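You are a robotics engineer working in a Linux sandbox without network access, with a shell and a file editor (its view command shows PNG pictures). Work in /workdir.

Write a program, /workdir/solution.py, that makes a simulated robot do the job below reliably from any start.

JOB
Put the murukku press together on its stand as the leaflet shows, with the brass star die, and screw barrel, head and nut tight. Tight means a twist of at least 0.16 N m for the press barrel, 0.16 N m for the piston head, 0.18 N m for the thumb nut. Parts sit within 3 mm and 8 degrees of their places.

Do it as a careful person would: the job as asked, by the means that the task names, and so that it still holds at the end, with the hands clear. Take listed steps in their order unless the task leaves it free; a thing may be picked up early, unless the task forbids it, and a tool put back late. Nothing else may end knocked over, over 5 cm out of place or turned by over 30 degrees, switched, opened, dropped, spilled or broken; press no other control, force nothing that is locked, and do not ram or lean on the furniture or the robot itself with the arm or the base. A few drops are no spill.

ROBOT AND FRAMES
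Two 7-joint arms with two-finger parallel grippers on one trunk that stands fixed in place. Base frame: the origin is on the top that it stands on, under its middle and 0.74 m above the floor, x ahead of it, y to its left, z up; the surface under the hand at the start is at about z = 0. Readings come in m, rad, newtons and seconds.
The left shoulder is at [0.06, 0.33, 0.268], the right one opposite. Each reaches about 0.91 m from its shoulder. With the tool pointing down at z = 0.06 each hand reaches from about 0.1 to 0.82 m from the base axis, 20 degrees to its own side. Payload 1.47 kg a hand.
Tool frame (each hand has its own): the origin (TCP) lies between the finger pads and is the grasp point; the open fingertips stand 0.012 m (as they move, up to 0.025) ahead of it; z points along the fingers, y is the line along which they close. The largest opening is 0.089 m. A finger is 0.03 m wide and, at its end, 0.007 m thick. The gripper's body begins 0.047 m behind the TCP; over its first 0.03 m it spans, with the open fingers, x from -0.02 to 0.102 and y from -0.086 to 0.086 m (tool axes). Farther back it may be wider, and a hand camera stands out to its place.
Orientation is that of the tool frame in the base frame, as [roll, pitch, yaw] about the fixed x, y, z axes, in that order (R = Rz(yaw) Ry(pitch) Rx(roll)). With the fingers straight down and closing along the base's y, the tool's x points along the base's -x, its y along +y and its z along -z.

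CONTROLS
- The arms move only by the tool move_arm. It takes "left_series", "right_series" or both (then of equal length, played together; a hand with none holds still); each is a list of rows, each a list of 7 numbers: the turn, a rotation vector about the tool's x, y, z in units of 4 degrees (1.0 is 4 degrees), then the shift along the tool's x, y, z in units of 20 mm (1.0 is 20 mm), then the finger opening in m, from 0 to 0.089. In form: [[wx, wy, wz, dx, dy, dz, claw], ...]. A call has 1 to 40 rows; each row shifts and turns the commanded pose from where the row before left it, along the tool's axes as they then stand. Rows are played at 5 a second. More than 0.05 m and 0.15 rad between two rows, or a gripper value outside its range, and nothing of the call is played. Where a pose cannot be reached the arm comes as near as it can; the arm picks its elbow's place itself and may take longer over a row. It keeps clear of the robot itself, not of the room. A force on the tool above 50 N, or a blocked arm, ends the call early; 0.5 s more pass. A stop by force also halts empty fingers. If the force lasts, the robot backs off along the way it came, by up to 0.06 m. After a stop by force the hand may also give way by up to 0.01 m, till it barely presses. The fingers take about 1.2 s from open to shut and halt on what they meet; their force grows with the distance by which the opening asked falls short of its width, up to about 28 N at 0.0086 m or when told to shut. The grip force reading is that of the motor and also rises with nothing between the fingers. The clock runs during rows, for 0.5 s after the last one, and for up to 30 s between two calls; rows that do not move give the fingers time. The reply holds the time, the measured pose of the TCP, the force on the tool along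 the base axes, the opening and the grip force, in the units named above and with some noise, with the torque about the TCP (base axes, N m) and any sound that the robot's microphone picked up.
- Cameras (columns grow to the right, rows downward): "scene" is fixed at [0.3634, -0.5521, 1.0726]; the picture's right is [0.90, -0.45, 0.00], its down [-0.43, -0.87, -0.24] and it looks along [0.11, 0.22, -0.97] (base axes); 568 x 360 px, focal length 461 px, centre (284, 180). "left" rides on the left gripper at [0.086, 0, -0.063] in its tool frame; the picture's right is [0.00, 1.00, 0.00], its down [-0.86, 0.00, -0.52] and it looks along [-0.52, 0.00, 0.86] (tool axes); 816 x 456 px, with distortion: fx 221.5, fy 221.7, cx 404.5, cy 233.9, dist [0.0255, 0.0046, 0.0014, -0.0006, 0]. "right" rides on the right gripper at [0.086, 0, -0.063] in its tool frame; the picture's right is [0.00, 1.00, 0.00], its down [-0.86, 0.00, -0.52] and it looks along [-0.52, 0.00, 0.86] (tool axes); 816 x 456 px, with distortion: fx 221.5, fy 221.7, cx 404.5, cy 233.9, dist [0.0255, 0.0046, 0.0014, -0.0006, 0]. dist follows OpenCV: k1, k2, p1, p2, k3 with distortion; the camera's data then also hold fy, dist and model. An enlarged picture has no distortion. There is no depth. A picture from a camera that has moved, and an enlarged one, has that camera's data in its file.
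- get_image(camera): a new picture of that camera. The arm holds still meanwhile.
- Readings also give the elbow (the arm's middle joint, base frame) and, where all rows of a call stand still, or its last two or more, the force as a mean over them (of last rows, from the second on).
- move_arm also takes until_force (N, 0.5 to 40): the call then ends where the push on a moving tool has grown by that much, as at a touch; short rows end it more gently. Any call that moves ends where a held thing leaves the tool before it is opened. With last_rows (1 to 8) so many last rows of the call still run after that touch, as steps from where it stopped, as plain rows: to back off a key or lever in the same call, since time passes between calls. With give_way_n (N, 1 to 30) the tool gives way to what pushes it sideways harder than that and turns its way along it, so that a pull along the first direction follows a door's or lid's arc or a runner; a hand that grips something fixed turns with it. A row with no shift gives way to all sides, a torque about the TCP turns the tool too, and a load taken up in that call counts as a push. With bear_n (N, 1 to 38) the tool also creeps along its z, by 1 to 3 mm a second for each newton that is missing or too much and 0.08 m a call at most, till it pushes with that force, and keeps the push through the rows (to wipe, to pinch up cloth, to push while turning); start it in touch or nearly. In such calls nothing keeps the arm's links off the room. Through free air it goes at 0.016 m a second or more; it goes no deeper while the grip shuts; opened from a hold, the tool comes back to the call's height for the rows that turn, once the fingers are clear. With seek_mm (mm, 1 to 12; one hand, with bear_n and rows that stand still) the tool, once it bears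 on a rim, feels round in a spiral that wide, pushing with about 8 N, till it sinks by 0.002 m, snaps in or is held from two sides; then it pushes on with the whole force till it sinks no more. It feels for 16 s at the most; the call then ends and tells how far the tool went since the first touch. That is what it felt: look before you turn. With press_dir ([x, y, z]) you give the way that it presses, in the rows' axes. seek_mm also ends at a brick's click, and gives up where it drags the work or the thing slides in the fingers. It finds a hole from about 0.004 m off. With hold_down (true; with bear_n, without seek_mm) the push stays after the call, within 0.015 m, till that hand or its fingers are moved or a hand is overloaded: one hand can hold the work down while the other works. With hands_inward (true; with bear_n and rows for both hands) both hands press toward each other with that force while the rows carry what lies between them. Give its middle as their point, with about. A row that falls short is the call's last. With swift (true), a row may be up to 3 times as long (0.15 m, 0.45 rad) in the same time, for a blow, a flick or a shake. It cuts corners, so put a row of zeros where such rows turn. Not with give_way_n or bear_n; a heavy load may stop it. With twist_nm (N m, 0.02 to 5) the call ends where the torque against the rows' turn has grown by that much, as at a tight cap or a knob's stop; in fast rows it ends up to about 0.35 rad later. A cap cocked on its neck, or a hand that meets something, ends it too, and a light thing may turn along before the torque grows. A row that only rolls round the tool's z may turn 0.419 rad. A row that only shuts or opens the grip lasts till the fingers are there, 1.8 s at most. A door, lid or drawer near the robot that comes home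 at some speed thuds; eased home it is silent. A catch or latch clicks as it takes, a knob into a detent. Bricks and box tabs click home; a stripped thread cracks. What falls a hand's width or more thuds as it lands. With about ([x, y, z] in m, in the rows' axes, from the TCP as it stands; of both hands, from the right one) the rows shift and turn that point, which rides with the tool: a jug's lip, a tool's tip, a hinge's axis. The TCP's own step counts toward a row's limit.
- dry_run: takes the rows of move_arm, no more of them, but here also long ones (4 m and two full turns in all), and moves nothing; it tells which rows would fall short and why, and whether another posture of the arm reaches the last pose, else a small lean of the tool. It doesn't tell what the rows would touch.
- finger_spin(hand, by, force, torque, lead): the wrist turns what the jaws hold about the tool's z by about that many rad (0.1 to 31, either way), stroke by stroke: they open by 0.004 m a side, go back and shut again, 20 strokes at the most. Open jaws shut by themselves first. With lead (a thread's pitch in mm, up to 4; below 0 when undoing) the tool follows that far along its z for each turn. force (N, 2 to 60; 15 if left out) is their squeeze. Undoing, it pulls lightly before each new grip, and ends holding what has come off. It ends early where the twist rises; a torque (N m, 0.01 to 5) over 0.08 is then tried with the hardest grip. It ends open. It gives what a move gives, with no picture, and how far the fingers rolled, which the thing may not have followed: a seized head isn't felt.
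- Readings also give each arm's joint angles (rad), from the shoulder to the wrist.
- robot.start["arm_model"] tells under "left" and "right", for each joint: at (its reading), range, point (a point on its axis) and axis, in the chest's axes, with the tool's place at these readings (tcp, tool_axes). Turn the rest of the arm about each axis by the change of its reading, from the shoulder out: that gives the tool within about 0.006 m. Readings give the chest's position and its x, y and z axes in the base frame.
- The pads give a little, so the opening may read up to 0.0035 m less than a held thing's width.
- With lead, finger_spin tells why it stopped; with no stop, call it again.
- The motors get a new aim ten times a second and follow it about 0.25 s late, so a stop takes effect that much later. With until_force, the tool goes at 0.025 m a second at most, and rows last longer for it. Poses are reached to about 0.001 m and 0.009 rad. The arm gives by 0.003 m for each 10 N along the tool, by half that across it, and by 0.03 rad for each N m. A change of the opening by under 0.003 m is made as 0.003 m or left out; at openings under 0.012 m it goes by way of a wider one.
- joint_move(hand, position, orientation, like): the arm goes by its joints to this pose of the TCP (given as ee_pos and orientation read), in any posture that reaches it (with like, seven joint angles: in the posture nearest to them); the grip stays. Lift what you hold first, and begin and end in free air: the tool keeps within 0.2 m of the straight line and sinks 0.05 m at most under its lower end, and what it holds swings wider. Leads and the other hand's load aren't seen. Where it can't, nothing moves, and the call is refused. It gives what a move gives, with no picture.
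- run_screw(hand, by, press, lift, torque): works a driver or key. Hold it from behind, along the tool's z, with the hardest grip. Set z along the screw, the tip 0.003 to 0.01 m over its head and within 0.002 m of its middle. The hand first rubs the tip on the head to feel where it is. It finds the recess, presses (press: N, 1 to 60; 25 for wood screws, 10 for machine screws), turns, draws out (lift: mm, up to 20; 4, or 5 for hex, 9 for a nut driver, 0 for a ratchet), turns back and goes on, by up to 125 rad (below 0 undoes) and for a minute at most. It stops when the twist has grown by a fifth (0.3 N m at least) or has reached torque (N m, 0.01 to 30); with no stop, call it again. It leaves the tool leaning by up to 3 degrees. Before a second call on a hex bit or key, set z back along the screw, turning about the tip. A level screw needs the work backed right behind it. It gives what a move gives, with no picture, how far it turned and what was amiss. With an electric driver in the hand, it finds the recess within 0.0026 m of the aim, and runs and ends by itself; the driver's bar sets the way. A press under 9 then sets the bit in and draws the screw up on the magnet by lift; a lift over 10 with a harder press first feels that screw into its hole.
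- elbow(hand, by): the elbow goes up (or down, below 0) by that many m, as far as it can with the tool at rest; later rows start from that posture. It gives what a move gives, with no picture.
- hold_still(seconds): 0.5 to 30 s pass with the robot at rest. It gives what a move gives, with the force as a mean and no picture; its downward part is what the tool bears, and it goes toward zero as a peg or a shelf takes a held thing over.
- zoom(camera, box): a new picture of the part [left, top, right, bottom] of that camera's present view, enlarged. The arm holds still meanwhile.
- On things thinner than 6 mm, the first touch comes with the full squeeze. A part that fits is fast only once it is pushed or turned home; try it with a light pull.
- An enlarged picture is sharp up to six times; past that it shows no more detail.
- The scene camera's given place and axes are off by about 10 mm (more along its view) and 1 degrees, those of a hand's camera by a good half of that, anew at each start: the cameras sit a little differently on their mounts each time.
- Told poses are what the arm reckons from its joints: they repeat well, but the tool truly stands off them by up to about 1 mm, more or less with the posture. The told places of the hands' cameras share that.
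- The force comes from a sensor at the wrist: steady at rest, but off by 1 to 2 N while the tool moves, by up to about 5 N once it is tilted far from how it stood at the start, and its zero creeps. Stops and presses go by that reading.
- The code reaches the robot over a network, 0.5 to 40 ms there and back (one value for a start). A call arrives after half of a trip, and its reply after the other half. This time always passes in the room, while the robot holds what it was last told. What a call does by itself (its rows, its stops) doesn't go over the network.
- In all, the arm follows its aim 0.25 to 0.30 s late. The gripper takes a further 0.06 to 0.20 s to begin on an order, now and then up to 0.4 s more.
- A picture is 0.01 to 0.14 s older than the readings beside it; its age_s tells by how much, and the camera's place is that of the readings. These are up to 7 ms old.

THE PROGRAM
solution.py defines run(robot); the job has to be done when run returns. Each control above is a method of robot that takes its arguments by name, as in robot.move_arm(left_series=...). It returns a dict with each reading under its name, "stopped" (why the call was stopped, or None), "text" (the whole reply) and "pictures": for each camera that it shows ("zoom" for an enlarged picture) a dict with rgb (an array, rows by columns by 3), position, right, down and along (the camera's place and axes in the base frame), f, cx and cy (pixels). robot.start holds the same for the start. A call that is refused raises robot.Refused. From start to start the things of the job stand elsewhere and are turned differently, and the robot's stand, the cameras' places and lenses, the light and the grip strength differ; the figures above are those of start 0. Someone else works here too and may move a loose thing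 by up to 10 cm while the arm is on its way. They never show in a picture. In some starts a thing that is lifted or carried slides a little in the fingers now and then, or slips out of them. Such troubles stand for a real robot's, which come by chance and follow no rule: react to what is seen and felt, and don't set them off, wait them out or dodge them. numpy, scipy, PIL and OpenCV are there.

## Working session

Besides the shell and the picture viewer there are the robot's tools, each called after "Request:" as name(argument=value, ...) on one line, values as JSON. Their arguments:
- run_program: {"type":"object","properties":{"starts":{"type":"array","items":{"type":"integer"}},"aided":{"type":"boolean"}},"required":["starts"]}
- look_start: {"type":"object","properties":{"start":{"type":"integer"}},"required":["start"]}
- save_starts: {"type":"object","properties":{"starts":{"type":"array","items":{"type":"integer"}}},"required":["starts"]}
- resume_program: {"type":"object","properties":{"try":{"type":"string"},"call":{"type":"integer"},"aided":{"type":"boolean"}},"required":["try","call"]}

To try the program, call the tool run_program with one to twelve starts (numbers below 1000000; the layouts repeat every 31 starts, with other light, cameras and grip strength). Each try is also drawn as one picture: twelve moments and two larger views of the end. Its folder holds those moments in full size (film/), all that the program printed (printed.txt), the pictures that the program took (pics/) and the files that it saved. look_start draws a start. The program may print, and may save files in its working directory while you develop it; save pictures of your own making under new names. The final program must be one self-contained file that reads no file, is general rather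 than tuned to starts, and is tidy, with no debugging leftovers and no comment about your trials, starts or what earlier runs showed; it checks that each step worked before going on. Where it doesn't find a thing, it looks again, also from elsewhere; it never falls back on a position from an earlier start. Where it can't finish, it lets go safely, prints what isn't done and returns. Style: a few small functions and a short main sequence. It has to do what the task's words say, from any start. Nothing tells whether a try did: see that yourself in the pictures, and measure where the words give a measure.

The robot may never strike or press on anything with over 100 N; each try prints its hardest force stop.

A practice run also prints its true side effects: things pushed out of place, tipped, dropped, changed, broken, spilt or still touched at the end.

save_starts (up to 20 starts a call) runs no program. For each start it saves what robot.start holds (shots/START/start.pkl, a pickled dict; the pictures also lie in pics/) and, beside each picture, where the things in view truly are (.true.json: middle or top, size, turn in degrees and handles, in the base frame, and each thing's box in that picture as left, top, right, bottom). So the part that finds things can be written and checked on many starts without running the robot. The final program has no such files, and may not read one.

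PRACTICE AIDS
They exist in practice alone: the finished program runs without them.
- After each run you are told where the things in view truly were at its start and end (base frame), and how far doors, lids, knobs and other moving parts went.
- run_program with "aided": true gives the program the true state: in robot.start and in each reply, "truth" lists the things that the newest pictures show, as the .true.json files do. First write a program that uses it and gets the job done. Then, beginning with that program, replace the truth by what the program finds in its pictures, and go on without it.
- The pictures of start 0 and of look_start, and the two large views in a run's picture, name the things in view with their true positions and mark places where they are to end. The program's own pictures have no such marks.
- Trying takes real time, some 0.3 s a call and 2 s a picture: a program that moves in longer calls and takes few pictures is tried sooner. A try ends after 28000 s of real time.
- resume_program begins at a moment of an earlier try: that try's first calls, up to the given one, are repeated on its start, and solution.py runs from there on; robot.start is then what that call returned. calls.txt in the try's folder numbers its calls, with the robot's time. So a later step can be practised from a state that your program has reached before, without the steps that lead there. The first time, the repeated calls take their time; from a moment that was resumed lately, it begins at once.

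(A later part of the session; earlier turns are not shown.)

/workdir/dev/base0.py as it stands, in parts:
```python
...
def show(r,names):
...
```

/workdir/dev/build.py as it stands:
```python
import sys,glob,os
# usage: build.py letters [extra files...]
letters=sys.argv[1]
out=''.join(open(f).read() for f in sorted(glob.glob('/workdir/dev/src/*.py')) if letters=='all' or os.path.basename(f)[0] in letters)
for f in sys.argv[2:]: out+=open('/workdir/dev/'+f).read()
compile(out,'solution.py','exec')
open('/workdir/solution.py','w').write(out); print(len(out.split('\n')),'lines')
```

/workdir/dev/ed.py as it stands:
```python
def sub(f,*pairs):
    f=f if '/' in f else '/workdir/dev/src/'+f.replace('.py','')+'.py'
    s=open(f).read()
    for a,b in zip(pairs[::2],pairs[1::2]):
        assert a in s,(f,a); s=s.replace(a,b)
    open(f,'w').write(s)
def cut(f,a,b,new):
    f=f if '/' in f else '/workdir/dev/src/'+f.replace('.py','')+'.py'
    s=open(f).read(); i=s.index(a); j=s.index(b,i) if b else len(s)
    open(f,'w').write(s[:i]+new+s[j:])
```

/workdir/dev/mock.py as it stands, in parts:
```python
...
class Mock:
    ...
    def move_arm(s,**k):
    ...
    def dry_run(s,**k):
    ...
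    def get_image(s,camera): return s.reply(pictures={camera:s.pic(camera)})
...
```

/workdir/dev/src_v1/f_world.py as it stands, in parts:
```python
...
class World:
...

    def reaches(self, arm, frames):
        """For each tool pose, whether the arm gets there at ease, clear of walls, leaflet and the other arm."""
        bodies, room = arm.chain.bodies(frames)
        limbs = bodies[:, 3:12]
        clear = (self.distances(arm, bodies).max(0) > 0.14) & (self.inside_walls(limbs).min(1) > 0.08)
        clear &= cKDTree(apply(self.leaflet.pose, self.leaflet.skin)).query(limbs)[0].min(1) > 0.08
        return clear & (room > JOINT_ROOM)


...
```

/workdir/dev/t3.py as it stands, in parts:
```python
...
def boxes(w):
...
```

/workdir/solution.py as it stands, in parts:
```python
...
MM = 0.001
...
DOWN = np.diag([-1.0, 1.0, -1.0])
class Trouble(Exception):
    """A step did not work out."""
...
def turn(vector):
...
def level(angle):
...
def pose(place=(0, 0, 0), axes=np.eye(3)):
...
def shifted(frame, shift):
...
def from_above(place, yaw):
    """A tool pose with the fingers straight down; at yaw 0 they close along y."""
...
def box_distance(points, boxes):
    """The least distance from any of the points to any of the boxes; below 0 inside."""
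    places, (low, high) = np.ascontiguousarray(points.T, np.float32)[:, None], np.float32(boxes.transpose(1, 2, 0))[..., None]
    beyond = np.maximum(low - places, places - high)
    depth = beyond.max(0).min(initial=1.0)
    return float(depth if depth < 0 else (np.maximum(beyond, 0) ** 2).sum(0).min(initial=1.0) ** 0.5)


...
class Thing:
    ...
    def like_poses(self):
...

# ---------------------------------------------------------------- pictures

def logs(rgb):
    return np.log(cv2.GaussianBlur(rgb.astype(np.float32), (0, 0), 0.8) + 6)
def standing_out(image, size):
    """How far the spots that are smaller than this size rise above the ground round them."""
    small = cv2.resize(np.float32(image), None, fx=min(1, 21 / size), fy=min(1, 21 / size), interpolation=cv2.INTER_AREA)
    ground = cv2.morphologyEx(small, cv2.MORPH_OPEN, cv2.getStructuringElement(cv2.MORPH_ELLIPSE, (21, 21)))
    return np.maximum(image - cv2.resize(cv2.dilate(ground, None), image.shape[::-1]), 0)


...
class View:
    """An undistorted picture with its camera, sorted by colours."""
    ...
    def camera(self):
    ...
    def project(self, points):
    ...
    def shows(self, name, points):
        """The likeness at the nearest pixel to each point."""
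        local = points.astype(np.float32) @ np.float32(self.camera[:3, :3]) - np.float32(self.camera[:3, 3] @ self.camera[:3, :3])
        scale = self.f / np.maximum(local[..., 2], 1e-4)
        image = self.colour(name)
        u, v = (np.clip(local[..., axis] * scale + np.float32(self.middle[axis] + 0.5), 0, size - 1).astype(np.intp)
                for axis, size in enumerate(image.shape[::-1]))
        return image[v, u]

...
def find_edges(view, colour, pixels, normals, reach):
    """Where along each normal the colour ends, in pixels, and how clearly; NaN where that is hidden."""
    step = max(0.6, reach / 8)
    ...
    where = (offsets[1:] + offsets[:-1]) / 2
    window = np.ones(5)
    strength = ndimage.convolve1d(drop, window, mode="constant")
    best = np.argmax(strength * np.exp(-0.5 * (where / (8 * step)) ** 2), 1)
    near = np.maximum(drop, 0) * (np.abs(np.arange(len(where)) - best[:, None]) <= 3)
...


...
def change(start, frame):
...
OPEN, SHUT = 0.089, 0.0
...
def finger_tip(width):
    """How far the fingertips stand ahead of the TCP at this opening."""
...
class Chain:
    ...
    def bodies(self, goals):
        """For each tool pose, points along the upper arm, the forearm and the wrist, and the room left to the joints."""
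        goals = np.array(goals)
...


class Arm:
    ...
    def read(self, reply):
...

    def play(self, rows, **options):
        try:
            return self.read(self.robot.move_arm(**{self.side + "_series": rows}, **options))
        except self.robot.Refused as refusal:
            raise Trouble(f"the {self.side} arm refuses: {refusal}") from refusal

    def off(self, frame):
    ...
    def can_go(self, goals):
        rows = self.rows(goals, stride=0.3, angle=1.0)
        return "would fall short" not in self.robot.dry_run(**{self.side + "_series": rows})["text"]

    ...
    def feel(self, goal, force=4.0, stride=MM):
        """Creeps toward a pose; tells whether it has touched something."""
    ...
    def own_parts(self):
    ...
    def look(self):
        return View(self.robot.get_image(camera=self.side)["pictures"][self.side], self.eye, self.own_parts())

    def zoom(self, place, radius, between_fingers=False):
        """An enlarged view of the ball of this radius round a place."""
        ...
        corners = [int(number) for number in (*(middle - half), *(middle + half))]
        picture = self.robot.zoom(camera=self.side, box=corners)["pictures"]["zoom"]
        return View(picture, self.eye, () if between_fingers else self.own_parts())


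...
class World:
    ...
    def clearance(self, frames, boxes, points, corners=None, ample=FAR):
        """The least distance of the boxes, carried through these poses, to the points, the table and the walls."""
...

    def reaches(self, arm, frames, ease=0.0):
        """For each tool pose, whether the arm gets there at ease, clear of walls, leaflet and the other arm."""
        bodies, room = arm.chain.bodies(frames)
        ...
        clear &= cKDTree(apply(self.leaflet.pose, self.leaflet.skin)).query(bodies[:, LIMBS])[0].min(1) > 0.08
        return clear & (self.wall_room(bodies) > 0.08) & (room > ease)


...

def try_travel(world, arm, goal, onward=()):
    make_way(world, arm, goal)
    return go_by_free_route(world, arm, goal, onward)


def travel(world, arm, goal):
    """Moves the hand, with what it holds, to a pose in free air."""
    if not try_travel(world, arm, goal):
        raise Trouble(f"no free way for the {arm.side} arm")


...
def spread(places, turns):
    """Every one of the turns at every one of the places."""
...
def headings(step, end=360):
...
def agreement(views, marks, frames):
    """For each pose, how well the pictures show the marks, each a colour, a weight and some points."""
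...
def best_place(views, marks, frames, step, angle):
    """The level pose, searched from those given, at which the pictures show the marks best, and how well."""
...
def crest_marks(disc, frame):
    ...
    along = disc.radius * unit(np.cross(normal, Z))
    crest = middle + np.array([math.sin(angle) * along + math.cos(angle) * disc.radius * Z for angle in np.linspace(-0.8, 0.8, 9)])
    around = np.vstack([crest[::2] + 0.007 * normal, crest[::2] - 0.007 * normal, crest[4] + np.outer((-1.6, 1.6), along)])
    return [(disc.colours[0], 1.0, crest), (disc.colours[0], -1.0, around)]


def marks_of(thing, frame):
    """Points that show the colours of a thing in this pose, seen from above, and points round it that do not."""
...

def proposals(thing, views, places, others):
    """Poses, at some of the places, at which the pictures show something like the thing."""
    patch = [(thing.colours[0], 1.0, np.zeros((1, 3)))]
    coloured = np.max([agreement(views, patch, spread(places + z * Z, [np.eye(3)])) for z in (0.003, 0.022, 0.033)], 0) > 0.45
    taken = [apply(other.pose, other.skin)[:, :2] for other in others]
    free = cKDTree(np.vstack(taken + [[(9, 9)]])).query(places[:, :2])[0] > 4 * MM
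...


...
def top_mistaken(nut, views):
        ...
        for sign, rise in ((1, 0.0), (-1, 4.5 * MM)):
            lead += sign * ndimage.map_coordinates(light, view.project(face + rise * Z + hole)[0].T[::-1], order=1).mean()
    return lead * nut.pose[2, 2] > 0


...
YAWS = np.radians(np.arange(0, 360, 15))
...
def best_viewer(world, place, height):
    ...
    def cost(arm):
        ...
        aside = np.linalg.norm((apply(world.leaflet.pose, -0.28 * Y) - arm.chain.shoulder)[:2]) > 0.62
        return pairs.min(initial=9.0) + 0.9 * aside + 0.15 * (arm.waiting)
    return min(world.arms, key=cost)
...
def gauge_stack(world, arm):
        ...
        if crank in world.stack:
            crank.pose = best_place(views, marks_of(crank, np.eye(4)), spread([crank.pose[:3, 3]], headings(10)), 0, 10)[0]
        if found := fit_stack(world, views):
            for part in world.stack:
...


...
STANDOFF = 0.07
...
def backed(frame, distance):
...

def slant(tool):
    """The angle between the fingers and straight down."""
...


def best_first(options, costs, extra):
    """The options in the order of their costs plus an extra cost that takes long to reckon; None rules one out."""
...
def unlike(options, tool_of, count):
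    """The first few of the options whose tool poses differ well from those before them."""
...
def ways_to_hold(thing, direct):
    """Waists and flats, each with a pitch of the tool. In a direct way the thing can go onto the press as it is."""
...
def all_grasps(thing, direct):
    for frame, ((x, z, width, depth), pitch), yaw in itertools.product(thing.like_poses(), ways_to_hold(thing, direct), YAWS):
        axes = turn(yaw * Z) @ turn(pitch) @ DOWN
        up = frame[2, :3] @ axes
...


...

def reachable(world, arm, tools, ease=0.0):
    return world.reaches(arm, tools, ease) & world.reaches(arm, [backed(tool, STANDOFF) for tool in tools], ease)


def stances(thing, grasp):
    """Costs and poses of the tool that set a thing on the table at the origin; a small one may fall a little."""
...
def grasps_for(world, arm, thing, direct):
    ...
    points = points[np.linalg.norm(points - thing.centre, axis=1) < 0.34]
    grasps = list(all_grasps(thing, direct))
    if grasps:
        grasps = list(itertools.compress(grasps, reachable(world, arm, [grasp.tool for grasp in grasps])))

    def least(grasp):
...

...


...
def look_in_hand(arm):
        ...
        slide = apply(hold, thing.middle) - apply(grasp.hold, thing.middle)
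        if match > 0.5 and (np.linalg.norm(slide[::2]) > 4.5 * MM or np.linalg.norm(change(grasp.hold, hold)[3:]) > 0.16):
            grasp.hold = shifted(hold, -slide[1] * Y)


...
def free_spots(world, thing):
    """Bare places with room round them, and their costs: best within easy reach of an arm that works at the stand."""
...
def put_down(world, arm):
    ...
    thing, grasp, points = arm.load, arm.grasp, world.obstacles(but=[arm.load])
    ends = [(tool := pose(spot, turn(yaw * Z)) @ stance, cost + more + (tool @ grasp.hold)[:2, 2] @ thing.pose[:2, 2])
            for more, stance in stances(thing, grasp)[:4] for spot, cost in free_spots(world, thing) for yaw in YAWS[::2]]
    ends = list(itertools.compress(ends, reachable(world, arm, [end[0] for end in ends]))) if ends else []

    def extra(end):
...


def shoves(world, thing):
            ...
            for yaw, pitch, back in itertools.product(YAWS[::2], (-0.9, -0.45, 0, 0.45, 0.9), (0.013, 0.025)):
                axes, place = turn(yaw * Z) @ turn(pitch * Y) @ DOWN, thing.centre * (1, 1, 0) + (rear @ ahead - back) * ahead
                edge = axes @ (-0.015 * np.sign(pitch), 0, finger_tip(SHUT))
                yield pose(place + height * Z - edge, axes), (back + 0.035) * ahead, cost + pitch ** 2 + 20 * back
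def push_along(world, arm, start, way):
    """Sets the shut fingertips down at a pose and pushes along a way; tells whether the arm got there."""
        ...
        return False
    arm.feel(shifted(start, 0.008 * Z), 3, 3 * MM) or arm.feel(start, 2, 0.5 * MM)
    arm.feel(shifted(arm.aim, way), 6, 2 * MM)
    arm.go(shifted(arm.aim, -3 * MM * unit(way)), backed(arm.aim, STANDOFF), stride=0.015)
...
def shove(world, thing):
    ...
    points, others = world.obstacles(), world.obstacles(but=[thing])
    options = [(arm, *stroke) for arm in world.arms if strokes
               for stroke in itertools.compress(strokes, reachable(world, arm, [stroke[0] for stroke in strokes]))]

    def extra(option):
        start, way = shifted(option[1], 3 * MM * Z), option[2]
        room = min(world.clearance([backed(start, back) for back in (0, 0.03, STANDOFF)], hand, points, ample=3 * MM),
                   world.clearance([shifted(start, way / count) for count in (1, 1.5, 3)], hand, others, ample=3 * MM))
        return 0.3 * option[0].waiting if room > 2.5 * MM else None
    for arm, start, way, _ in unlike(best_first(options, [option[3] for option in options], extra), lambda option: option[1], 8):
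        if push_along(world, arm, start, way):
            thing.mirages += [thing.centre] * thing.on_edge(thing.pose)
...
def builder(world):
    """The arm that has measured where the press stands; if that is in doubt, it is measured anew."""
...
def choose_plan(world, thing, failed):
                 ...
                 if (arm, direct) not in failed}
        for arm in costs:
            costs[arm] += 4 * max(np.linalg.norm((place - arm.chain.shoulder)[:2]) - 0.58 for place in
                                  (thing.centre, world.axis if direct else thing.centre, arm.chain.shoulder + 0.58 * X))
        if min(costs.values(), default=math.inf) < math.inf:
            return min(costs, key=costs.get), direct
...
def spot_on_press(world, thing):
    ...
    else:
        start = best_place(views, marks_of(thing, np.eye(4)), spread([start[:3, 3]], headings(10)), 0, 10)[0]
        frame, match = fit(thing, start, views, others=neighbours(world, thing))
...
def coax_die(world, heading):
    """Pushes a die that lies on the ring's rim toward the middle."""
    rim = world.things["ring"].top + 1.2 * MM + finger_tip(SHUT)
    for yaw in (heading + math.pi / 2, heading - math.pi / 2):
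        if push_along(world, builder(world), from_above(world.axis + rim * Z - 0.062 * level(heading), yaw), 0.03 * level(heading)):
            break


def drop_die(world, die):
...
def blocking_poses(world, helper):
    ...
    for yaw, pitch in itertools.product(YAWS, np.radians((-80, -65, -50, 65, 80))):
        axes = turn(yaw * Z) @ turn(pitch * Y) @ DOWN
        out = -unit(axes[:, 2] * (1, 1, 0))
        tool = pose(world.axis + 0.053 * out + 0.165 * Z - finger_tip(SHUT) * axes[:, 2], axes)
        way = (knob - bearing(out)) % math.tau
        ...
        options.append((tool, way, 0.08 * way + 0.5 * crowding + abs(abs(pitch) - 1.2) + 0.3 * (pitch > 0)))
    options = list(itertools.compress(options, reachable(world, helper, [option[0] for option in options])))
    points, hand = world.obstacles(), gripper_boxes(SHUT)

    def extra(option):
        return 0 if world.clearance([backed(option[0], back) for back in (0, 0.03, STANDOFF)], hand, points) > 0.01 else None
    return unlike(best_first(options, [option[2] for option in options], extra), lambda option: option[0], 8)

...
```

```bash
cd /workdir; python - <<'E'
import sys; sys.path.insert(0,'dev')
from ed import *
sub('a_geom','''    places, (low, high) = np.ascontiguousarray(points.T, np.float32)[:, None], np.float32(boxes.transpose(1, 2, 0))[..., None]
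''','''    places = np.ascontiguousarray(points.T, np.float32)[:, None]
    low, high = np.float32(boxes.transpose(1, 2, 0))[..., None]
''')
sub('c_view','''    small = cv2.resize(np.float32(image), None, fx=min(1, 21 / size), fy=min(1, 21 / size), interpolation=cv2.INTER_AREA)
''','''    scale = min(1, 21 / size)
    small = cv2.resize(np.float32(image), None, fx=scale, fy=scale, interpolation=cv2.INTER_AREA)
''','''        local = points.astype(np.float32) @ np.float32(self.camera[:3, :3]) - np.float32(self.camera[:3, 3] @ self.camera[:3, :3])
''','''        axes, place = self.camera[:3, :3], self.camera[:3, 3]
        local = points.astype(np.float32) @ np.float32(axes) - np.float32(place @ axes)
''','''

# ---------------------------------------------------------------- pictures''','''

# ---------------------------------------------------------------- pictures''') if False else None
sub('c_view','''    small = cv2.resize(np.float32(image), None, fx=min(1, 21 / size), fy=min(1, 21 / size), interpolation=cv2.INTER_AREA)
''','''    scale = min(1, 21 / size)
    small = cv2.resize(np.float32(image), None, fx=scale, fy=scale, interpolation=cv2.INTER_AREA)
''','''        local = points.astype(np.float32) @ np.float32(self.camera[:3, :3]) - np.float32(self.camera[:3, 3] @ self.camera[:3, :3])
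''','''        axes, place = self.camera[:3, :3], self.camera[:3, 3]
        local = points.astype(np.float32) @ np.float32(axes) - np.float32(place @ axes)
''')
sub('e_arm','''"""For each tool pose, points along the upper arm, the forearm and the wrist, and the room left to the joints."""''',
'''"""For each tool pose, points along upper arm, forearm and wrist, and the room left to the joints."""''',
'''    def play(self, rows, **options):
        try:
            return self.read(self.robot.move_arm(**{self.side + "_series": rows}, **options))
        except self.robot.Refused as refusal:
            raise Trouble(f"the {self.side} arm refuses: {refusal}") from refusal
''','''    def ask(self, control, **arguments):
        try:
            return control(**arguments)
        except self.robot.Refused as refusal:
            raise Trouble(f"the {self.side} arm refuses: {refusal}") from refusal

    def play(self, rows, **options):
        return self.read(self.ask(self.robot.move_arm, **{self.side + "_series": rows}, **options))
''','''not in self.robot.dry_run(**{self.side + "_series": rows})["text"]''','''not in self.ask(self.robot.dry_run, **{self.side + "_series": rows})["text"]''',
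'''        return View(self.robot.get_image(camera=self.side)["pictures"][self.side], self.eye, self.own_parts())
''','''        picture = self.ask(self.robot.get_image, camera=self.side)["pictures"][self.side]
        return View(picture, self.eye, self.own_parts())
''','''self.robot.zoom(camera=self.side, box=corners)''','''self.ask(self.robot.zoom, camera=self.side, box=corners)''')
cut('f_world','\n\ndef travel(',None,'')
sub('f_world','''def try_travel(world, arm, goal, onward=()):
''','''def try_travel(world, arm, goal, onward=()):
    """Moves the hand, with what it holds, to a pose in free air; tells whether there was a way."""
''')
sub('g_find','''    crest = middle + np.array([math.sin(angle) * along + math.cos(angle) * disc.radius * Z for angle in np.linspace(-0.8, 0.8, 9)])
    around = np.vstack([crest[::2] + 0.007 * normal, crest[::2] - 0.007 * normal, crest[4] + np.outer((-1.6, 1.6), along)])
''','''    angles = np.linspace(-0.8, 0.8, 9)
    crest = middle + np.outer(np.sin(angles), along) + np.outer(np.cos(angles), disc.radius * Z)
    beside, beyond = 0.007 * normal, np.outer((-1.6, 1.6), along)
    around = np.vstack([crest[::2] + beside, crest[::2] - beside, crest[4] + beyond])
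''','''    coloured = np.max([agreement(views, patch, spread(places + z * Z, [np.eye(3)])) for z in (0.003, 0.022, 0.033)], 0) > 0.45
''','''    layers = [spread(places + z * Z, [np.eye(3)]) for z in (0.003, 0.022, 0.033)]
    coloured = np.max([agreement(views, patch, layer) for layer in layers], 0) > 0.45
''','''            lead += sign * ndimage.map_coordinates(light, view.project(face + rise * Z + hole)[0].T[::-1], order=1).mean()
''','''            pixels = view.project(face + rise * Z + hole)[0]
            lead += sign * ndimage.map_coordinates(light, pixels.T[::-1], order=1).mean()
''','''    window = np.ones(5)
''','') if False else None
sub('g_find','''    crest = middle + np.array([math.sin(angle) * along + math.cos(angle) * disc.radius * Z for angle in np.linspace(-0.8, 0.8, 9)])
    around = np.vstack([crest[::2] + 0.007 * normal, crest[::2] - 0.007 * normal, crest[4] + np.outer((-1.6, 1.6), along)])
''','''    angles = np.linspace(-0.8, 0.8, 9)
    crest = middle + np.outer(np.sin(angles), along) + np.outer(np.cos(angles), disc.radius * Z)
    beside, beyond = 0.007 * normal, np.outer((-1.6, 1.6), along)
    around = np.vstack([crest[::2] + beside, crest[::2] - beside, crest[4] + beyond])
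''','''    coloured = np.max([agreement(views, patch, spread(places + z * Z, [np.eye(3)])) for z in (0.003, 0.022, 0.033)], 0) > 0.45
''','''    layers = [spread(places + z * Z, [np.eye(3)]) for z in (0.003, 0.022, 0.033)]
    coloured = np.max([agreement(views, patch, layer) for layer in layers], 0) > 0.45
''','''            lead += sign * ndimage.map_coordinates(light, view.project(face + rise * Z + hole)[0].T[::-1], order=1).mean()
''','''            pixels = view.project(face + rise * Z + hole)[0]
            lead += sign * ndimage.map_coordinates(light, pixels.T[::-1], order=1).mean()
''')
sub('d_fit','''    window = np.ones(5)
    strength = ndimage.convolve1d(drop, window, mode="constant")
''','''    strength = ndimage.convolve1d(drop, np.ones(5), mode="constant")
''')
sub('h_look','''            crank.pose = best_place(views, marks_of(crank, np.eye(4)), spread([crank.pose[:3, 3]], headings(10)), 0, 10)[0]
''','''            crank.pose = best_heading(crank, views, crank.pose[:3, 3])
''','0.15 * (arm.waiting)','0.15 * arm.waiting')
sub('g_find','''def proposals(''','''def best_heading(thing, views, place):
    """The pose of a thing that stands upright at a place, turned the way that the pictures show."""
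    return best_place(views, marks_of(thing, np.eye(4)), spread([place], headings(10)), 0, 10)[0]


def proposals(''')
sub('j_build','''best_place(views, marks_of(thing, np.eye(4)), spread([start[:3, 3]], headings(10)), 0, 10)[0]''','''best_heading(thing, views, start[:3, 3])''',
'''    rim = world.things["ring"].top + 1.2 * MM + finger_tip(SHUT)
    for yaw in (heading + math.pi / 2, heading - math.pi / 2):
        if push_along(world, builder(world), from_above(world.axis + rim * Z - 0.062 * level(heading), yaw), 0.03 * level(heading)):
''','''    rim = world.things["ring"].top + 1.2 * MM + finger_tip(SHUT)
    for yaw in (heading + math.pi / 2, heading - math.pi / 2):
        arm = builder(world)
        start = from_above(world.axis + rim * Z - 0.062 * level(heading), yaw)
        if push_along(world, arm, start, 0.03 * level(heading)):
''','''        return 0 if world.clearance([backed(option[0], back) for back in (0, 0.03, STANDOFF)], hand, points) > 0.01 else None
''','''        return 0 if world.clearance(approach(option[0]), hand, points) > 0.01 else None
''','''        for arm in costs:
            costs[arm] += 4 * max(np.linalg.norm((place - arm.chain.shoulder)[:2]) - 0.58 for place in
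                                  (thing.centre, world.axis if direct else thing.centre, arm.chain.shoulder + 0.58 * X))
''','''        places = np.array([thing.centre, world.axis] if direct else [thing.centre])
        for arm in costs:
            stretch = np.linalg.norm((places - arm.chain.shoulder)[:, :2], axis=1).max()
            costs[arm] += 4 * max(0, stretch - 0.58)
''')
sub('i_grasp','''    for frame, ((x, z, width, depth), pitch), yaw in itertools.product(thing.like_poses(), ways_to_hold(thing, direct), YAWS):
''','''    choices = itertools.product(thing.like_poses(), ways_to_hold(thing, direct), YAWS)
    for frame, ((x, z, width, depth), pitch), yaw in choices:
''','''        if match > 0.5 and (np.linalg.norm(slide[::2]) > 4.5 * MM or np.linalg.norm(change(grasp.hold, hold)[3:]) > 0.16):
''','''        swung = np.linalg.norm(change(grasp.hold, hold)[3:])
        if match > 0.5 and (np.linalg.norm(slide[::2]) > 4.5 * MM or swung > 0.16):
''','''    ends = [(tool := pose(spot, turn(yaw * Z)) @ stance, cost + more + (tool @ grasp.hold)[:2, 2] @ thing.pose[:2, 2])
            for more, stance in stances(thing, grasp)[:4] for spot, cost in free_spots(world, thing) for yaw in YAWS[::2]]
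    ends = list(itertools.compress(ends, reachable(world, arm, [end[0] for end in ends]))) if ends else []
''','''    choices, ends = itertools.product(stances(thing, grasp)[:4], free_spots(world, thing), YAWS[::2]), []
    for (stance_cost, stance), (spot, spot_cost), yaw in choices:
        tool = pose(spot, turn(yaw * Z)) @ stance
        ends.append((tool, spot_cost + stance_cost + (tool @ grasp.hold)[:2, 2] @ thing.pose[:2, 2]))
    ends = within_range(world, arm, ends, lambda end: end[0])
''','''def reachable(world, arm, tools, ease=0.0):
    return world.reaches(arm, tools, ease) & world.reaches(arm, [backed(tool, STANDOFF) for tool in tools], ease)
''','''def within_range(world, arm, options, tool_of):
    """Those of the options whose tool pose the arm reaches, and from a way back as well."""
    tools = [tool_of(option) for option in options]
    if not tools:
        return []
    fine = world.reaches(arm, tools) & world.reaches(arm, [backed(tool, STANDOFF) for tool in tools])
    return list(itertools.compress(options, fine))
''','''    grasps = list(all_grasps(thing, direct))
    if grasps:
        grasps = list(itertools.compress(grasps, reachable(world, arm, [grasp.tool for grasp in grasps])))
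''','''    grasps = within_range(world, arm, list(all_grasps(thing, direct)), lambda grasp: grasp.tool)
''','''def slant(tool):''','''def approach(tool):
    return [backed(tool, distance) for distance in (0, 0.03, STANDOFF)]


def slant(tool):''','''                axes, place = turn(yaw * Z) @ turn(pitch * Y) @ DOWN, thing.centre * (1, 1, 0) + (rear @ ahead - back) * ahead
''','''                axes = turn(yaw * Z) @ turn(pitch * Y) @ DOWN
                place = thing.centre * (1, 1, 0) + (rear @ ahead - back) * ahead
''','''    options = [(arm, *stroke) for arm in world.arms if strokes
               for stroke in itertools.compress(strokes, reachable(world, arm, [stroke[0] for stroke in strokes]))]
''','''    options = [(arm, *stroke) for arm in world.arms
               for stroke in within_range(world, arm, strokes, lambda stroke: stroke[0])]
''','''world.clearance([backed(start, back) for back in (0, 0.03, STANDOFF)], hand, points, ample=3 * MM)''','''world.clearance(approach(start), hand, points, ample=3 * MM)''',
'''    for arm, start, way, _ in unlike(best_first(options, [option[3] for option in options], extra), lambda option: option[1], 8):
''','''    ranked = best_first(options, [option[3] for option in options], extra)
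    for arm, start, way, _ in unlike(ranked, lambda option: option[1], 8):
''','''    arm.feel(shifted(start, 0.008 * Z), 3, 3 * MM) or arm.feel(start, 2, 0.5 * MM)
''','''    if not arm.feel(shifted(start, 0.008 * Z), 3, 3 * MM):
        arm.feel(start, 2, 0.5 * MM)
''')
sub('j_build','''    options = list(itertools.compress(options, reachable(world, helper, [option[0] for option in options])))
''','''    options = within_range(world, helper, options, lambda option: option[0])
''')
sub('f_world','def reaches(self, arm, frames, ease=0.0):','def reaches(self, arm, frames):','(room > ease)','(room > 0)','gets there at ease, clear','gets there, clear')
E
grep -n "reachable\|ease" dev/src/*.py; python dev/build.py all; awk 'length>120 {print FNR": "length}' solution.py; grep -n -B3 -A2 '^# ----' solution.py | head -120 | grep -v '^--' | awk '{print substr($0,1,70)}' | head -70
```

```text
2116 lines
24-    """A hand cannot get to where it is needed."""
25-
26-
27:# ---------------------------------------------------------------- 
28-
29-def unit(v):
132-    return float(depth if depth < 0 else (np.maximum(beyond, 0) **
133-
134-
135:# ----------------------------------------------------------------
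136-
137-class Thing:
207-BOARDS = [MM * box((-half, half), (-100, 100), (0, 12)) for half i
208-LEAFLET = MM * np.vstack([box((-210, 210), (-97, 97), [0]), box((-
209-
210:# ----------------------------------------------------------------
211-
212-def logs(rgb):
307-                for axis, size in enumerate(image.shape[::-1]))
308-        return image[v, u]
309-
310:# ----------------------------------------------------------------
311-
312-def trace(view, corners, spacing):
448-    return match
449-
450-
451:# ----------------------------------------------------------------
452-
453-OPEN, SHUT = 0.089, 0.0
685-        return View(picture, self.eye, () if between_fingers else 
686-
687-
688:# ----------------------------------------------------------------
689-
690-FAR = 0.04
881-    return go_by_free_route(world, arm, goal, onward)
882-
883-
884:# ----------------------------------------------------------------
885-
886-def spread(places, turns):
1089-    return thing.name == "nut" and abs(thing.pose[2, 2]) > 0.99 a
1090-
1091-
1092:# ---------------------------------------------------------------
1093-
1094-YAWS = np.radians(np.arange(0, 360, 15))
1321-    map_table(world, views)
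1322-
1323-
1324:# ---------------------------------------------------------------
1325-
1326-STANDOFF = 0.07
1607-    raise Trouble(f"the {thing.name} is out of reach")
1608-
1609-
1610:# ---------------------------------------------------------------
1611-
1612-PALM = 0.047
1884-    leave_on_press(world, arm)
1885-
1886-
1887:# ---------------------------------------------------------------
1888-
1889-PITCHES = {"barrel": 2 * MM, "head": 2 * MM, "nut": MM}
2048-    return False
2049-
2050-
2051:# ---------------------------------------------------------------
```

```bash
cd /workdir; python - <<'E'
for f in ('c_view','d_fit'):
    p='/workdir/dev/src/%s.py'%f; s=open(p).read()
    if not s.startswith('\n\n'): open(p,'w').write('\n'+s)
E
python dev/build.py all; (timeout 500 python dev/t14.py 0 5 > /tmp/new.txt 2>&1 &) ; SRC=src_v6 timeout 500 python dev/t14.py 0 5 > /tmp/old.txt 2>&1; sleep 15; diff /tmp/new.txt /tmp/old.txt | cut -c1-250 | head -20; tail -n 6 /tmp/new.txt | cut -c1-300
```

```text
2118 lines
1,2c1,2
< 0 baR*(40) riR(0) stR(0) baR(0) s5.2 s5.2 heR*(23) heR(0) s5.2 s5.2 crR*(0) crR(0) waR(0) nuR*(20) nuR(0) s5.2 s4.5 help(65d) t=656 calls 459 pics 70 dry 0/88 cpu 47
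< 5 baL*(33) riL(0) stR(0) baR(0) s5.2 s5.2 heR*(34) heR(0) s5.2 s5.2 crR(0) waR(15) nuR(0) s5.2 s2.4 help(65d) t=674 calls 471 pics 68 dry 0/91 cpu 30
---
> 0 baR*(40) riR(0) stR(0) baR(0) s5.2 s5.2 heR*(23) heR(0) s5.2 s5.2 crR*(0) crR(0) waR(0) nuR*(20) nuR(0) s5.2 s4.5 help(65d) t=656 calls 459 pics 70 dry 0/88 cpu 45
> 5 baL*(33) riL(0) stR(0) baR(0) s5.2 s5.2 heR*(34) heR(0) s5.2 s5.2 crR(0) waR(15) nuR(0) s5.2 s2.4 help(65d) t=674 calls 471 pics 68 dry 0/91 cpu 29
0 baR*(40) riR(0) stR(0) baR(0) s5.2 s5.2 heR*(23) heR(0) s5.2 s5.2 crR*(0) crR(0) waR(0) nuR*(20) nuR(0) s5.2 s4.5 help(65d) t=656 calls 459 pics 70 dry 0/88 cpu 47
5 baL*(33) riL(0) stR(0) baR(0) s5.2 s5.2 heR*(34) heR(0) s5.2 s5.2 crR(0) waR(15) nuR(0) s5.2 s2.4 help(65d) t=674 calls 471 pics 68 dry 0/91 cpu 30
```

Request:
run_program(starts=[100,101,102,103,104,105,106,107,108,109,110,111])

```text
start 100: the program ran to its end; ended at 1179 s after 573 calls; force stops 0; side effects: none; picture: runs/044_start100/film.png
truly, at the start (base frame, m): press stand middle [0.424, -0.292, 0.011], turned -128.0 degrees; die ring middle [0.371, -0.07, 0.02], turned 146.0 degrees; star die middle [0.211, -0.078, 0.022], turned -44.0 degrees; crank middle [0.594, -0.463, 0.035], turned -104.0 degrees; washer middle [0.656, -0.532, 0.023], turned -51.0 degrees; press barrel middle [0.212, 0.06, 0.037], turned 47.0 degrees; piston head middle [0.729, -0.413, 0.04], turned -155.0 degrees; thumb nut middle [0.774, -0.586, 0.007], turned 59.0 degrees; murukku press leaflet middle [0.616, -0.087, 0.133], turned -44.0 degrees; ribbon die middle [0.269, -0.134, 0.022], turned -44.0 degrees; die board middle [0.246, -0.043, 0.011], turned -44.0 degrees; sev die middle [0.153, -0.023, 0.022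], turned -44.0 degrees
truly, at the end (base frame, m): press stand middle [0.424, -0.29, 0.011], turned -134.0 degrees; die ring middle [0.424, -0.291, 0.025], turned -100.0 degrees; crank middle [0.396, -0.275, 0.165], turned 149.0 degrees; washer middle [0.424, -0.292, 0.155], turned 79.0 degrees; press barrel middle [0.424, -0.291, 0.07], turned -30.0 degrees; piston head middle [0.424, -0.291, 0.1], turned 151.0 degrees; thumb nut middle [0.424, -0.291, 0.164], turned -122.0 degrees
The press is put together and tight.

start 101: the program ran to its end; ended at 1158 s after 564 calls; force stops 0; side effects: none; picture: runs/044_start101/film.png
truly, at the start (base frame, m): press stand middle [0.431, -0.338, 0.011], turned -15.0 degrees; die ring middle [0.201, 0.046, 0.02], turned 147.0 degrees; star die middle [0.19, -0.11, 0.022], turned -52.0 degrees; crank middle [0.834, -0.521, 0.031], turned -36.0 degrees; washer middle [0.705, -0.559, 0.023], turned -40.0 degrees; press barrel middle [0.379, -0.144, 0.034], turned -60.0 degrees; piston head middle [0.653, -0.407, 0.04], turned 29.0 degrees; thumb nut middle [0.644, -0.486, 0.019], turned 131.0 degrees; murukku press leaflet middle [0.597, -0.044, 0.133], turned -42.0 degrees; die board middle [0.229, -0.079, 0.011], turned -52.0 degrees; ribbon die middle [0.239, -0.173, 0.022], turned -52.0 degrees; sev die middle [0.14, -0.047, 0.022], turned -52.0 degrees; crank board middle [0.694, -0.479, 0.011], turned -40.0 degrees
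truly, at the end (base frame, m): press stand middle [0.435, -0.338, 0.011], turned -19.0 degrees; die ring middle [0.436, -0.338, 0.025], turned -124.0 degrees; crank middle [0.407, -0.323, 0.165], turned 152.0 degrees; washer middle [0.436, -0.338, 0.155], turned 135.0 degrees; press barrel middle [0.436, -0.338, 0.07], turned -110.0 degrees; piston head middle [0.436, -0.338, 0.1], turned -117.0 degrees; thumb nut middle [0.436, -0.338, 0.164], turned -113.0 degrees
The press is put together and tight.

start 102: the program ran to its end; ended at 1156 s after 604 calls; force stops 0; side effects: none; picture: runs/044_start102/film.png
truly, at the start (base frame, m): press stand middle [0.248, -0.073, 0.011], turned -75.0 degrees; die ring middle [0.39, 0.264, 0.02], turned -33.0 degrees; star die middle [0.271, 0.329, 0.022], turned -105.0 degrees; crank middle [0.275, -0.236, 0.035], turned 84.0 degrees; washer middle [0.267, -0.353, 0.023], turned -99.0 degrees; press barrel middle [0.386, 0.402, 0.037], turned -65.0 degrees; piston head middle [0.352, -0.26, 0.04], turned -62.0 degrees; thumb nut middle [0.325, -0.476, 0.007], turned 94.0 degrees; murukku press leaflet middle [0.582, 0.022, 0.133], turned -88.0 degrees; crank board middle [0.33, -0.302, 0.011], turned -99.0 degrees
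truly, at the end (base frame, m): press stand middle [0.252, -0.072, 0.011], turned -78.0 degrees; die ring middle [0.251, -0.071, 0.025], turned -123.0 degrees; crank middle [0.258, -0.04, 0.165], turned 78.0 degrees; washer middle [0.25, -0.071, 0.155], turned 139.0 degrees; press barrel middle [0.251, -0.071, 0.07], turned 178.0 degrees; piston head middle [0.251, -0.071, 0.1], turned -100.0 degrees; thumb nut middle [0.251, -0.071, 0.164], turned 72.0 degrees
The press is put together and tight.

start 103: the program ran to its end; ended at 1230 s after 644 calls; force stops 0; side effects: none; picture: runs/044_start103/film.png
truly, at the start (base frame, m): press stand middle [0.298, -0.096, 0.011], turned 43.0 degrees; die ring middle [0.405, 0.268, 0.02], turned 41.0 degrees; star die middle [0.27, 0.299, 0.022], turned -89.0 degrees; crank middle [0.433, -0.478, 0.03], turned 62.0 degrees; washer middle [0.295, -0.413, 0.023], turned -83.0 degrees; press barrel middle [0.4, 0.38, 0.037], turned -143.0 degrees; piston head middle [0.409, -0.322, 0.04], turned 135.0 degrees; thumb nut middle [0.4, -0.241, 0.019], turned -51.0 degrees; murukku press leaflet middle [0.578, 0.045, 0.133], turned -90.0 degrees; crank board middle [0.343, -0.347, 0.011], turned -83.0 degrees; ribbon die middle [0.272, 0.219, 0.022], turned -89.0 degrees
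truly, at the end (base frame, m): press stand middle [0.3, -0.095, 0.011], turned 39.0 degrees; die ring middle [0.299, -0.094, 0.025], turned 87.0 degrees; star die middle [0.299, -0.092, 0.021], turned -48.0 degrees; crank middle [0.305, -0.062, 0.165], turned 78.0 degrees; washer middle [0.298, -0.094, 0.155], turned 132.0 degrees; press barrel middle [0.299, -0.094, 0.07], turned -17.0 degrees; piston head middle [0.299, -0.094, 0.1], turned -9.0 degrees; thumb nut middle [0.299, -0.094, 0.164], turned 24.0 degrees
Setback: the fingers have missed the nut.
The press is put together and tight.

start 104: the program ran to its end; ended at 1233 s after 654 calls; force stops 0; side effects: none; picture: runs/044_start104/film.png
truly, at the start (base frame, m): press stand middle [0.33, 0.184, 0.011], turned 172.0 degrees; die ring middle [0.549, 0.24, 0.018], turned -77.0 degrees; star die middle [0.54, 0.404, 0.022], turned -123.0 degrees; crank middle [0.156, 0.071, 0.035], turned -3.0 degrees; washer middle [0.085, -0.071, 0.023], turned -135.0 degrees; press barrel middle [0.662, 0.366, 0.037], turned 161.0 degrees; piston head middle [0.364, 0.108, 0.028], turned 23.0 degrees; thumb nut middle [0.1, -0.181, 0.007], turned 38.0 degrees; murukku press leaflet middle [0.535, -0.017, 0.133], turned -137.0 degrees; ribbon die middle [0.497, 0.336, 0.022], turned -123.0 degrees; die board middle [0.582, 0.377, 0.011], turned -123.0 degrees; sev die middle [0.583, 0.471, 0.022], turned -123.0 degrees; crank board middle [0.166, -0.067, 0.011], turned -135.0 degrees
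truly, at the end (base frame, m): press stand middle [0.334, 0.184, 0.011], turned 168.0 degrees; die ring middle [0.335, 0.184, 0.025], turned -151.0 degrees; star die middle [0.336, 0.185, 0.021], turned 73.0 degrees; crank middle [0.329, 0.153, 0.165], turned -102.0 degrees; washer middle [0.336, 0.185, 0.155], turned 103.0 degrees; press barrel middle [0.335, 0.184, 0.07], turned 117.0 degrees; piston head middle [0.335, 0.184, 0.1], turned -10.0 degrees; thumb nut middle [0.335, 0.184, 0.164], turned -102.0 degrees
The press is put together and tight.

start 105: the program ran to its end; ended at 1357 s after 692 calls; force stops 0; side effects: none; picture: runs/044_start105/film.png
truly, at the start (base frame, m): press stand middle [0.413, -0.102, 0.011], turned -91.0 degrees; die ring middle [0.515, 0.237, 0.017], turned -57.0 degrees; star die middle [0.354, 0.259, 0.022], turned -86.0 degrees; crank middle [0.355, -0.291, 0.035], turned 5.0 degrees; washer middle [0.352, -0.45, 0.023], turned -73.0 degrees; press barrel middle [0.462, 0.346, 0.037], turned -119.0 degrees; piston head middle [0.453, -0.319, 0.04], turned 106.0 degrees; thumb nut middle [0.408, -0.475, 0.019], turned 139.0 degrees; crank board middle [0.387, -0.376, 0.011], turned -73.0 degrees; ribbon die middle [0.359, 0.179, 0.022], turned -86.0 degrees; murukku press leaflet middle [0.641, -0.042, 0.133], turned -89.0 degrees; die board middle [0.404, 0.262, 0.011], turned -86.0 degrees; sev die middle [0.348, 0.339, 0.022], turned -86.0 degrees
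truly, at the end (base frame, m): press stand middle [0.416, -0.103, 0.011], turned -96.0 degrees; die ring middle [0.414, -0.104, 0.025], turned 11.0 degrees; star die middle [0.415, -0.104, 0.021], turned -34.0 degrees; crank middle [0.42, -0.072, 0.165], turned 80.0 degrees; washer middle [0.414, -0.104, 0.155], turned -29.0 degrees; press barrel middle [0.414, -0.104, 0.07], turned 168.0 degrees; piston head middle [0.414, -0.104, 0.1], turned -97.0 degrees; thumb nut middle [0.414, -0.104, 0.164], turned 134.0 degrees
Setback: the right arm was stopped: stopped in row 4 (right hand): the held thing left the tool; the commanded pose is now the measured one.
The press is put together and tight.

start 106: the program ran to its end; ended at 1335 s after 681 calls; force stops 0; side effects: none; picture: runs/044_start106/film.png
truly, at the start (base frame, m): press stand middle [0.202, -0.045, 0.011], turned -75.0 degrees; die ring middle [0.283, 0.224, 0.02], turned -179.0 degrees; star die middle [0.215, 0.22, 0.022], turned -90.0 degrees; crank middle [0.183, -0.237, 0.035], turned 93.0 degrees; washer middle [0.21, -0.39, 0.023], turned -90.0 degrees; press barrel middle [0.39, 0.211, 0.033], turned -77.0 degrees; piston head middle [0.354, -0.128, 0.028], turned -150.0 degrees; thumb nut middle [0.28, -0.423, 0.019], turned -114.0 degrees; murukku press leaflet middle [0.496, -0.018, 0.133], turned -91.0 degrees; crank board middle [0.265, -0.33, 0.011], turned -90.0 degrees; ribbon die middle [0.215, 0.14, 0.022], turned -90.0 degrees; die board middle [0.265, 0.22, 0.011], turned -90.0 degrees
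truly, at the end (base frame, m): press stand middle [0.201, -0.045, 0.011], turned -79.0 degrees; die ring middle [0.201, -0.046, 0.025], turned -137.0 degrees; star die middle [0.2, -0.046, 0.021], turned 10.0 degrees; crank middle [0.2, -0.014, 0.165], turned 92.0 degrees; washer middle [0.2, -0.046, 0.155], turned -138.0 degrees; press barrel middle [0.201, -0.046, 0.07], turned -54.0 degrees; piston head middle [0.201, -0.046, 0.1], turned 94.0 degrees; thumb nut middle [0.201, -0.046, 0.164], turned 65.0 degrees
The press is put together and tight.

start 107: the program ran to its end; ended at 1248 s after 626 calls; force stops 0; side effects: none; picture: runs/044_start107/film.png
truly, at the start (base frame, m): press stand middle [0.2, -0.046, 0.011], turned -175.0 degrees; die ring middle [0.285, 0.203, 0.018], turned -47.0 degrees; star die middle [0.193, 0.331, 0.022], turned -87.0 degrees; crank middle [0.366, -0.402, 0.035], turned 120.0 degrees; washer middle [0.228, -0.364, 0.023], turned -92.0 degrees; press barrel middle [0.3, 0.414, 0.037], turned -124.0 degrees; piston head middle [0.363, -0.229, 0.038], turned 96.0 degrees; thumb nut middle [0.292, -0.432, 0.007], turned -91.0 degrees; murukku press leaflet middle [0.518, 0.097, 0.133], turned -84.0 degrees; crank board middle [0.285, -0.305, 0.011], turned -92.0 degrees
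truly, at the end (base frame, m): press stand middle [0.201, -0.044, 0.011], turned 179.0 degrees; die ring middle [0.201, -0.045, 0.025], turned -10.0 degrees; crank middle [0.2, -0.013, 0.165], turned 91.0 degrees; washer middle [0.2, -0.045, 0.155], turned 178.0 degrees; press barrel middle [0.201, -0.045, 0.07], turned 48.0 degrees; piston head middle [0.201, -0.045, 0.1], turned -179.0 degrees; thumb nut middle [0.201, -0.045, 0.164], turned 18.0 degrees
The press is put together and tight.

start 108: the program ran to its end; ended at 1414 s after 759 calls; force stops 0; side effects: none; picture: runs/044_start108/film.png
truly, at the start (base frame, m): press stand middle [0.176, -0.03, 0.011], turned 25.0 degrees; die ring middle [0.311, 0.315, 0.02], turned 112.0 degrees; star die middle [0.232, 0.324, 0.022], turned -95.0 degrees; crank middle [0.218, -0.222, 0.035], turned 4.0 degrees; washer middle [0.254, -0.343, 0.023], turned -90.0 degrees; press barrel middle [0.373, 0.405, 0.037], turned 158.0 degrees; piston head middle [0.399, -0.266, 0.04], turned 173.0 degrees; thumb nut middle [0.28, -0.387, 0.019], turned 29.0 degrees; murukku press leaflet middle [0.539, 0.025, 0.133], turned -89.0 degrees; crank board middle [0.309, -0.283, 0.011], turned -90.0 degrees; ribbon die middle [0.226, 0.244, 0.022], turned -95.0 degrees; die board middle [0.282, 0.32, 0.011], turned -95.0 degrees
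truly, at the end (base frame, m): press stand middle [0.18, -0.034, 0.011], turned 22.0 degrees; die ring middle [0.181, -0.034, 0.025], turned 18.0 degrees; star die middle [0.181, -0.035, 0.021], turned -173.0 degrees; crank middle [0.205, -0.055, 0.165], turned -41.0 degrees; washer middle [0.181, -0.033, 0.155], turned -25.0 degrees; press barrel middle [0.181, -0.034, 0.07], turned 12.0 degrees; piston head middle [0.181, -0.034, 0.1], turned -129.0 degrees; thumb nut middle [0.181, -0.034, 0.164], turned -102.0 degrees
Setback: the left arm was stopped: stopped in row 4 (left hand): the held thing left the tool; the commanded pose is now the measured one.
Setback: the left arm was stopped: stopped in row 5 (left hand): the held thing left the tool; the commanded pose is now the measured one.
Setback: the right arm was stopped: stopped in row 16 (right hand): the held thing left the tool; the commanded pose is now the measured one.
The press is put together and tight.

start 109: the program ran to its end; ended at 1388 s after 733 calls; force stops 0; side effects: none; picture: runs/044_start109/film.png
truly, at the start (base frame, m): press stand middle [0.182, -0.019, 0.011], turned 108.0 degrees; die ring middle [0.321, 0.182, 0.019], turned -135.0 degrees; star die middle [0.208, 0.293, 0.022], turned -80.0 degrees; crank middle [0.336, -0.31, 0.035], turned -10.0 degrees; washer middle [0.261, -0.367, 0.023], turned -85.0 degrees; press barrel middle [0.327, 0.374, 0.037], turned -73.0 degrees; piston head middle [0.249, -0.114, 0.028], turned -21.0 degrees; thumb nut middle [0.347, -0.424, 0.007], turned 17.0 degrees; murukku press leaflet middle [0.547, 0.024, 0.133], turned -89.0 degrees; crank board middle [0.311, -0.302, 0.011], turned -85.0 degrees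; ribbon die middle [0.222, 0.214, 0.022], turned -80.0 degrees; die board middle [0.257, 0.302, 0.011], turned -80.0 degrees
truly, at the end (base frame, m): press stand middle [0.182, -0.021, 0.011], turned 105.0 degrees; die ring middle [0.181, -0.019, 0.025], turned 171.0 degrees; star die middle [0.181, -0.02, 0.021], turned -157.0 degrees; crank middle [0.204, -0.041, 0.165], turned -43.0 degrees; washer middle [0.181, -0.018, 0.155], turned -20.0 degrees; press barrel middle [0.181, -0.019, 0.07], turned -111.0 degrees; piston head middle [0.181, -0.019, 0.1], turned -42.0 degrees; thumb nut middle [0.181, -0.019, 0.164], turned -97.0 degrees
Setback: the fingers have missed the barrel.
The press is put together and tight.

start 110: the program ran to its end; ended at 1148 s after 569 calls; force stops 0; side effects: none; picture: runs/044_start110/film.png
truly, at the start (base frame, m): press stand middle [0.325, 0.23, 0.011], turned 52.0 degrees; die ring middle [0.346, 0.382, 0.02], turned -88.0 degrees; star die middle [0.253, 0.475, 0.022], turned -88.0 degrees; crank middle [0.358, -0.289, 0.023], turned 146.0 degrees; washer middle [0.297, -0.209, 0.023], turned -91.0 degrees; press barrel middle [0.35, 0.559, 0.037], turned -96.0 degrees; piston head middle [0.276, -0.091, 0.038], turned 168.0 degrees; thumb nut middle [0.373, -0.154, 0.019], turned 40.0 degrees; ribbon die middle [0.255, 0.395, 0.022], turned -88.0 degrees; die board middle [0.303, 0.477, 0.011], turned -88.0 degrees; murukku press leaflet middle [0.59, 0.181, 0.133], turned -93.0 degrees; sev die middle [0.25, 0.555, 0.022], turned -88.0 degrees; crank board middle [0.354, -0.151, 0.011], turned -91.0 degrees
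truly, at the end (base frame, m): press stand middle [0.326, 0.229, 0.011], turned 49.0 degrees; die ring middle [0.326, 0.228, 0.025], turned 158.0 degrees; star die middle [0.326, 0.227, 0.021], turned 128.0 degrees; crank middle [0.329, 0.196, 0.165], turned -86.0 degrees; washer middle [0.327, 0.228, 0.155], turned -127.0 degrees; press barrel middle [0.326, 0.228, 0.07], turned 36.0 degrees; piston head middle [0.326, 0.228, 0.1], turned -174.0 degrees; thumb nut middle [0.326, 0.228, 0.164], turned -33.0 degrees
The press is put together and tight.

start 111: the program ran to its end; ended at 1148 s after 583 calls; force stops 0; side effects: none; picture: runs/044_start111/film.png
truly, at the start (base frame, m): press stand middle [0.296, 0.214, 0.011], turned -162.0 degrees; die ring middle [0.459, 0.483, 0.02], turned -139.0 degrees; star die middle [0.31, 0.473, 0.022], turned -91.0 degrees; crank middle [0.305, -0.053, 0.035], turned -29.0 degrees; press barrel middle [0.435, 0.567, 0.037], turned -159.0 degrees; piston head middle [0.44, -0.029, 0.038], turned 97.0 degrees; thumb nut middle [0.368, -0.242, 0.019], turned 13.0 degrees; murukku press leaflet middle [0.587, 0.158, 0.133], turned -91.0 degrees; crank board middle [0.358, -0.134, 0.011], turned -95.0 degrees; ribbon die middle [0.31, 0.393, 0.022], turned -91.0 degrees; die board middle [0.36, 0.473, 0.011], turned -91.0 degrees; sev die middle [0.311, 0.553, 0.022], turned -91.0 degrees
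truly, at the end (base frame, m): press stand middle [0.298, 0.211, 0.011], turned -165.0 degrees; die ring middle [0.297, 0.21, 0.025], turned 119.0 degrees; star die middle [0.296, 0.211, 0.021], turned 155.0 degrees; crank middle [0.304, 0.242, 0.165], turned 78.0 degrees; press barrel middle [0.297, 0.21, 0.07], turned 93.0 degrees; piston head middle [0.297, 0.21, 0.1], turned 79.0 degrees; thumb nut middle [0.297, 0.21, 0.164], turned -41.0 degrees
Setback: the barrel does not run down its thread.
The press is put together and tight.
```

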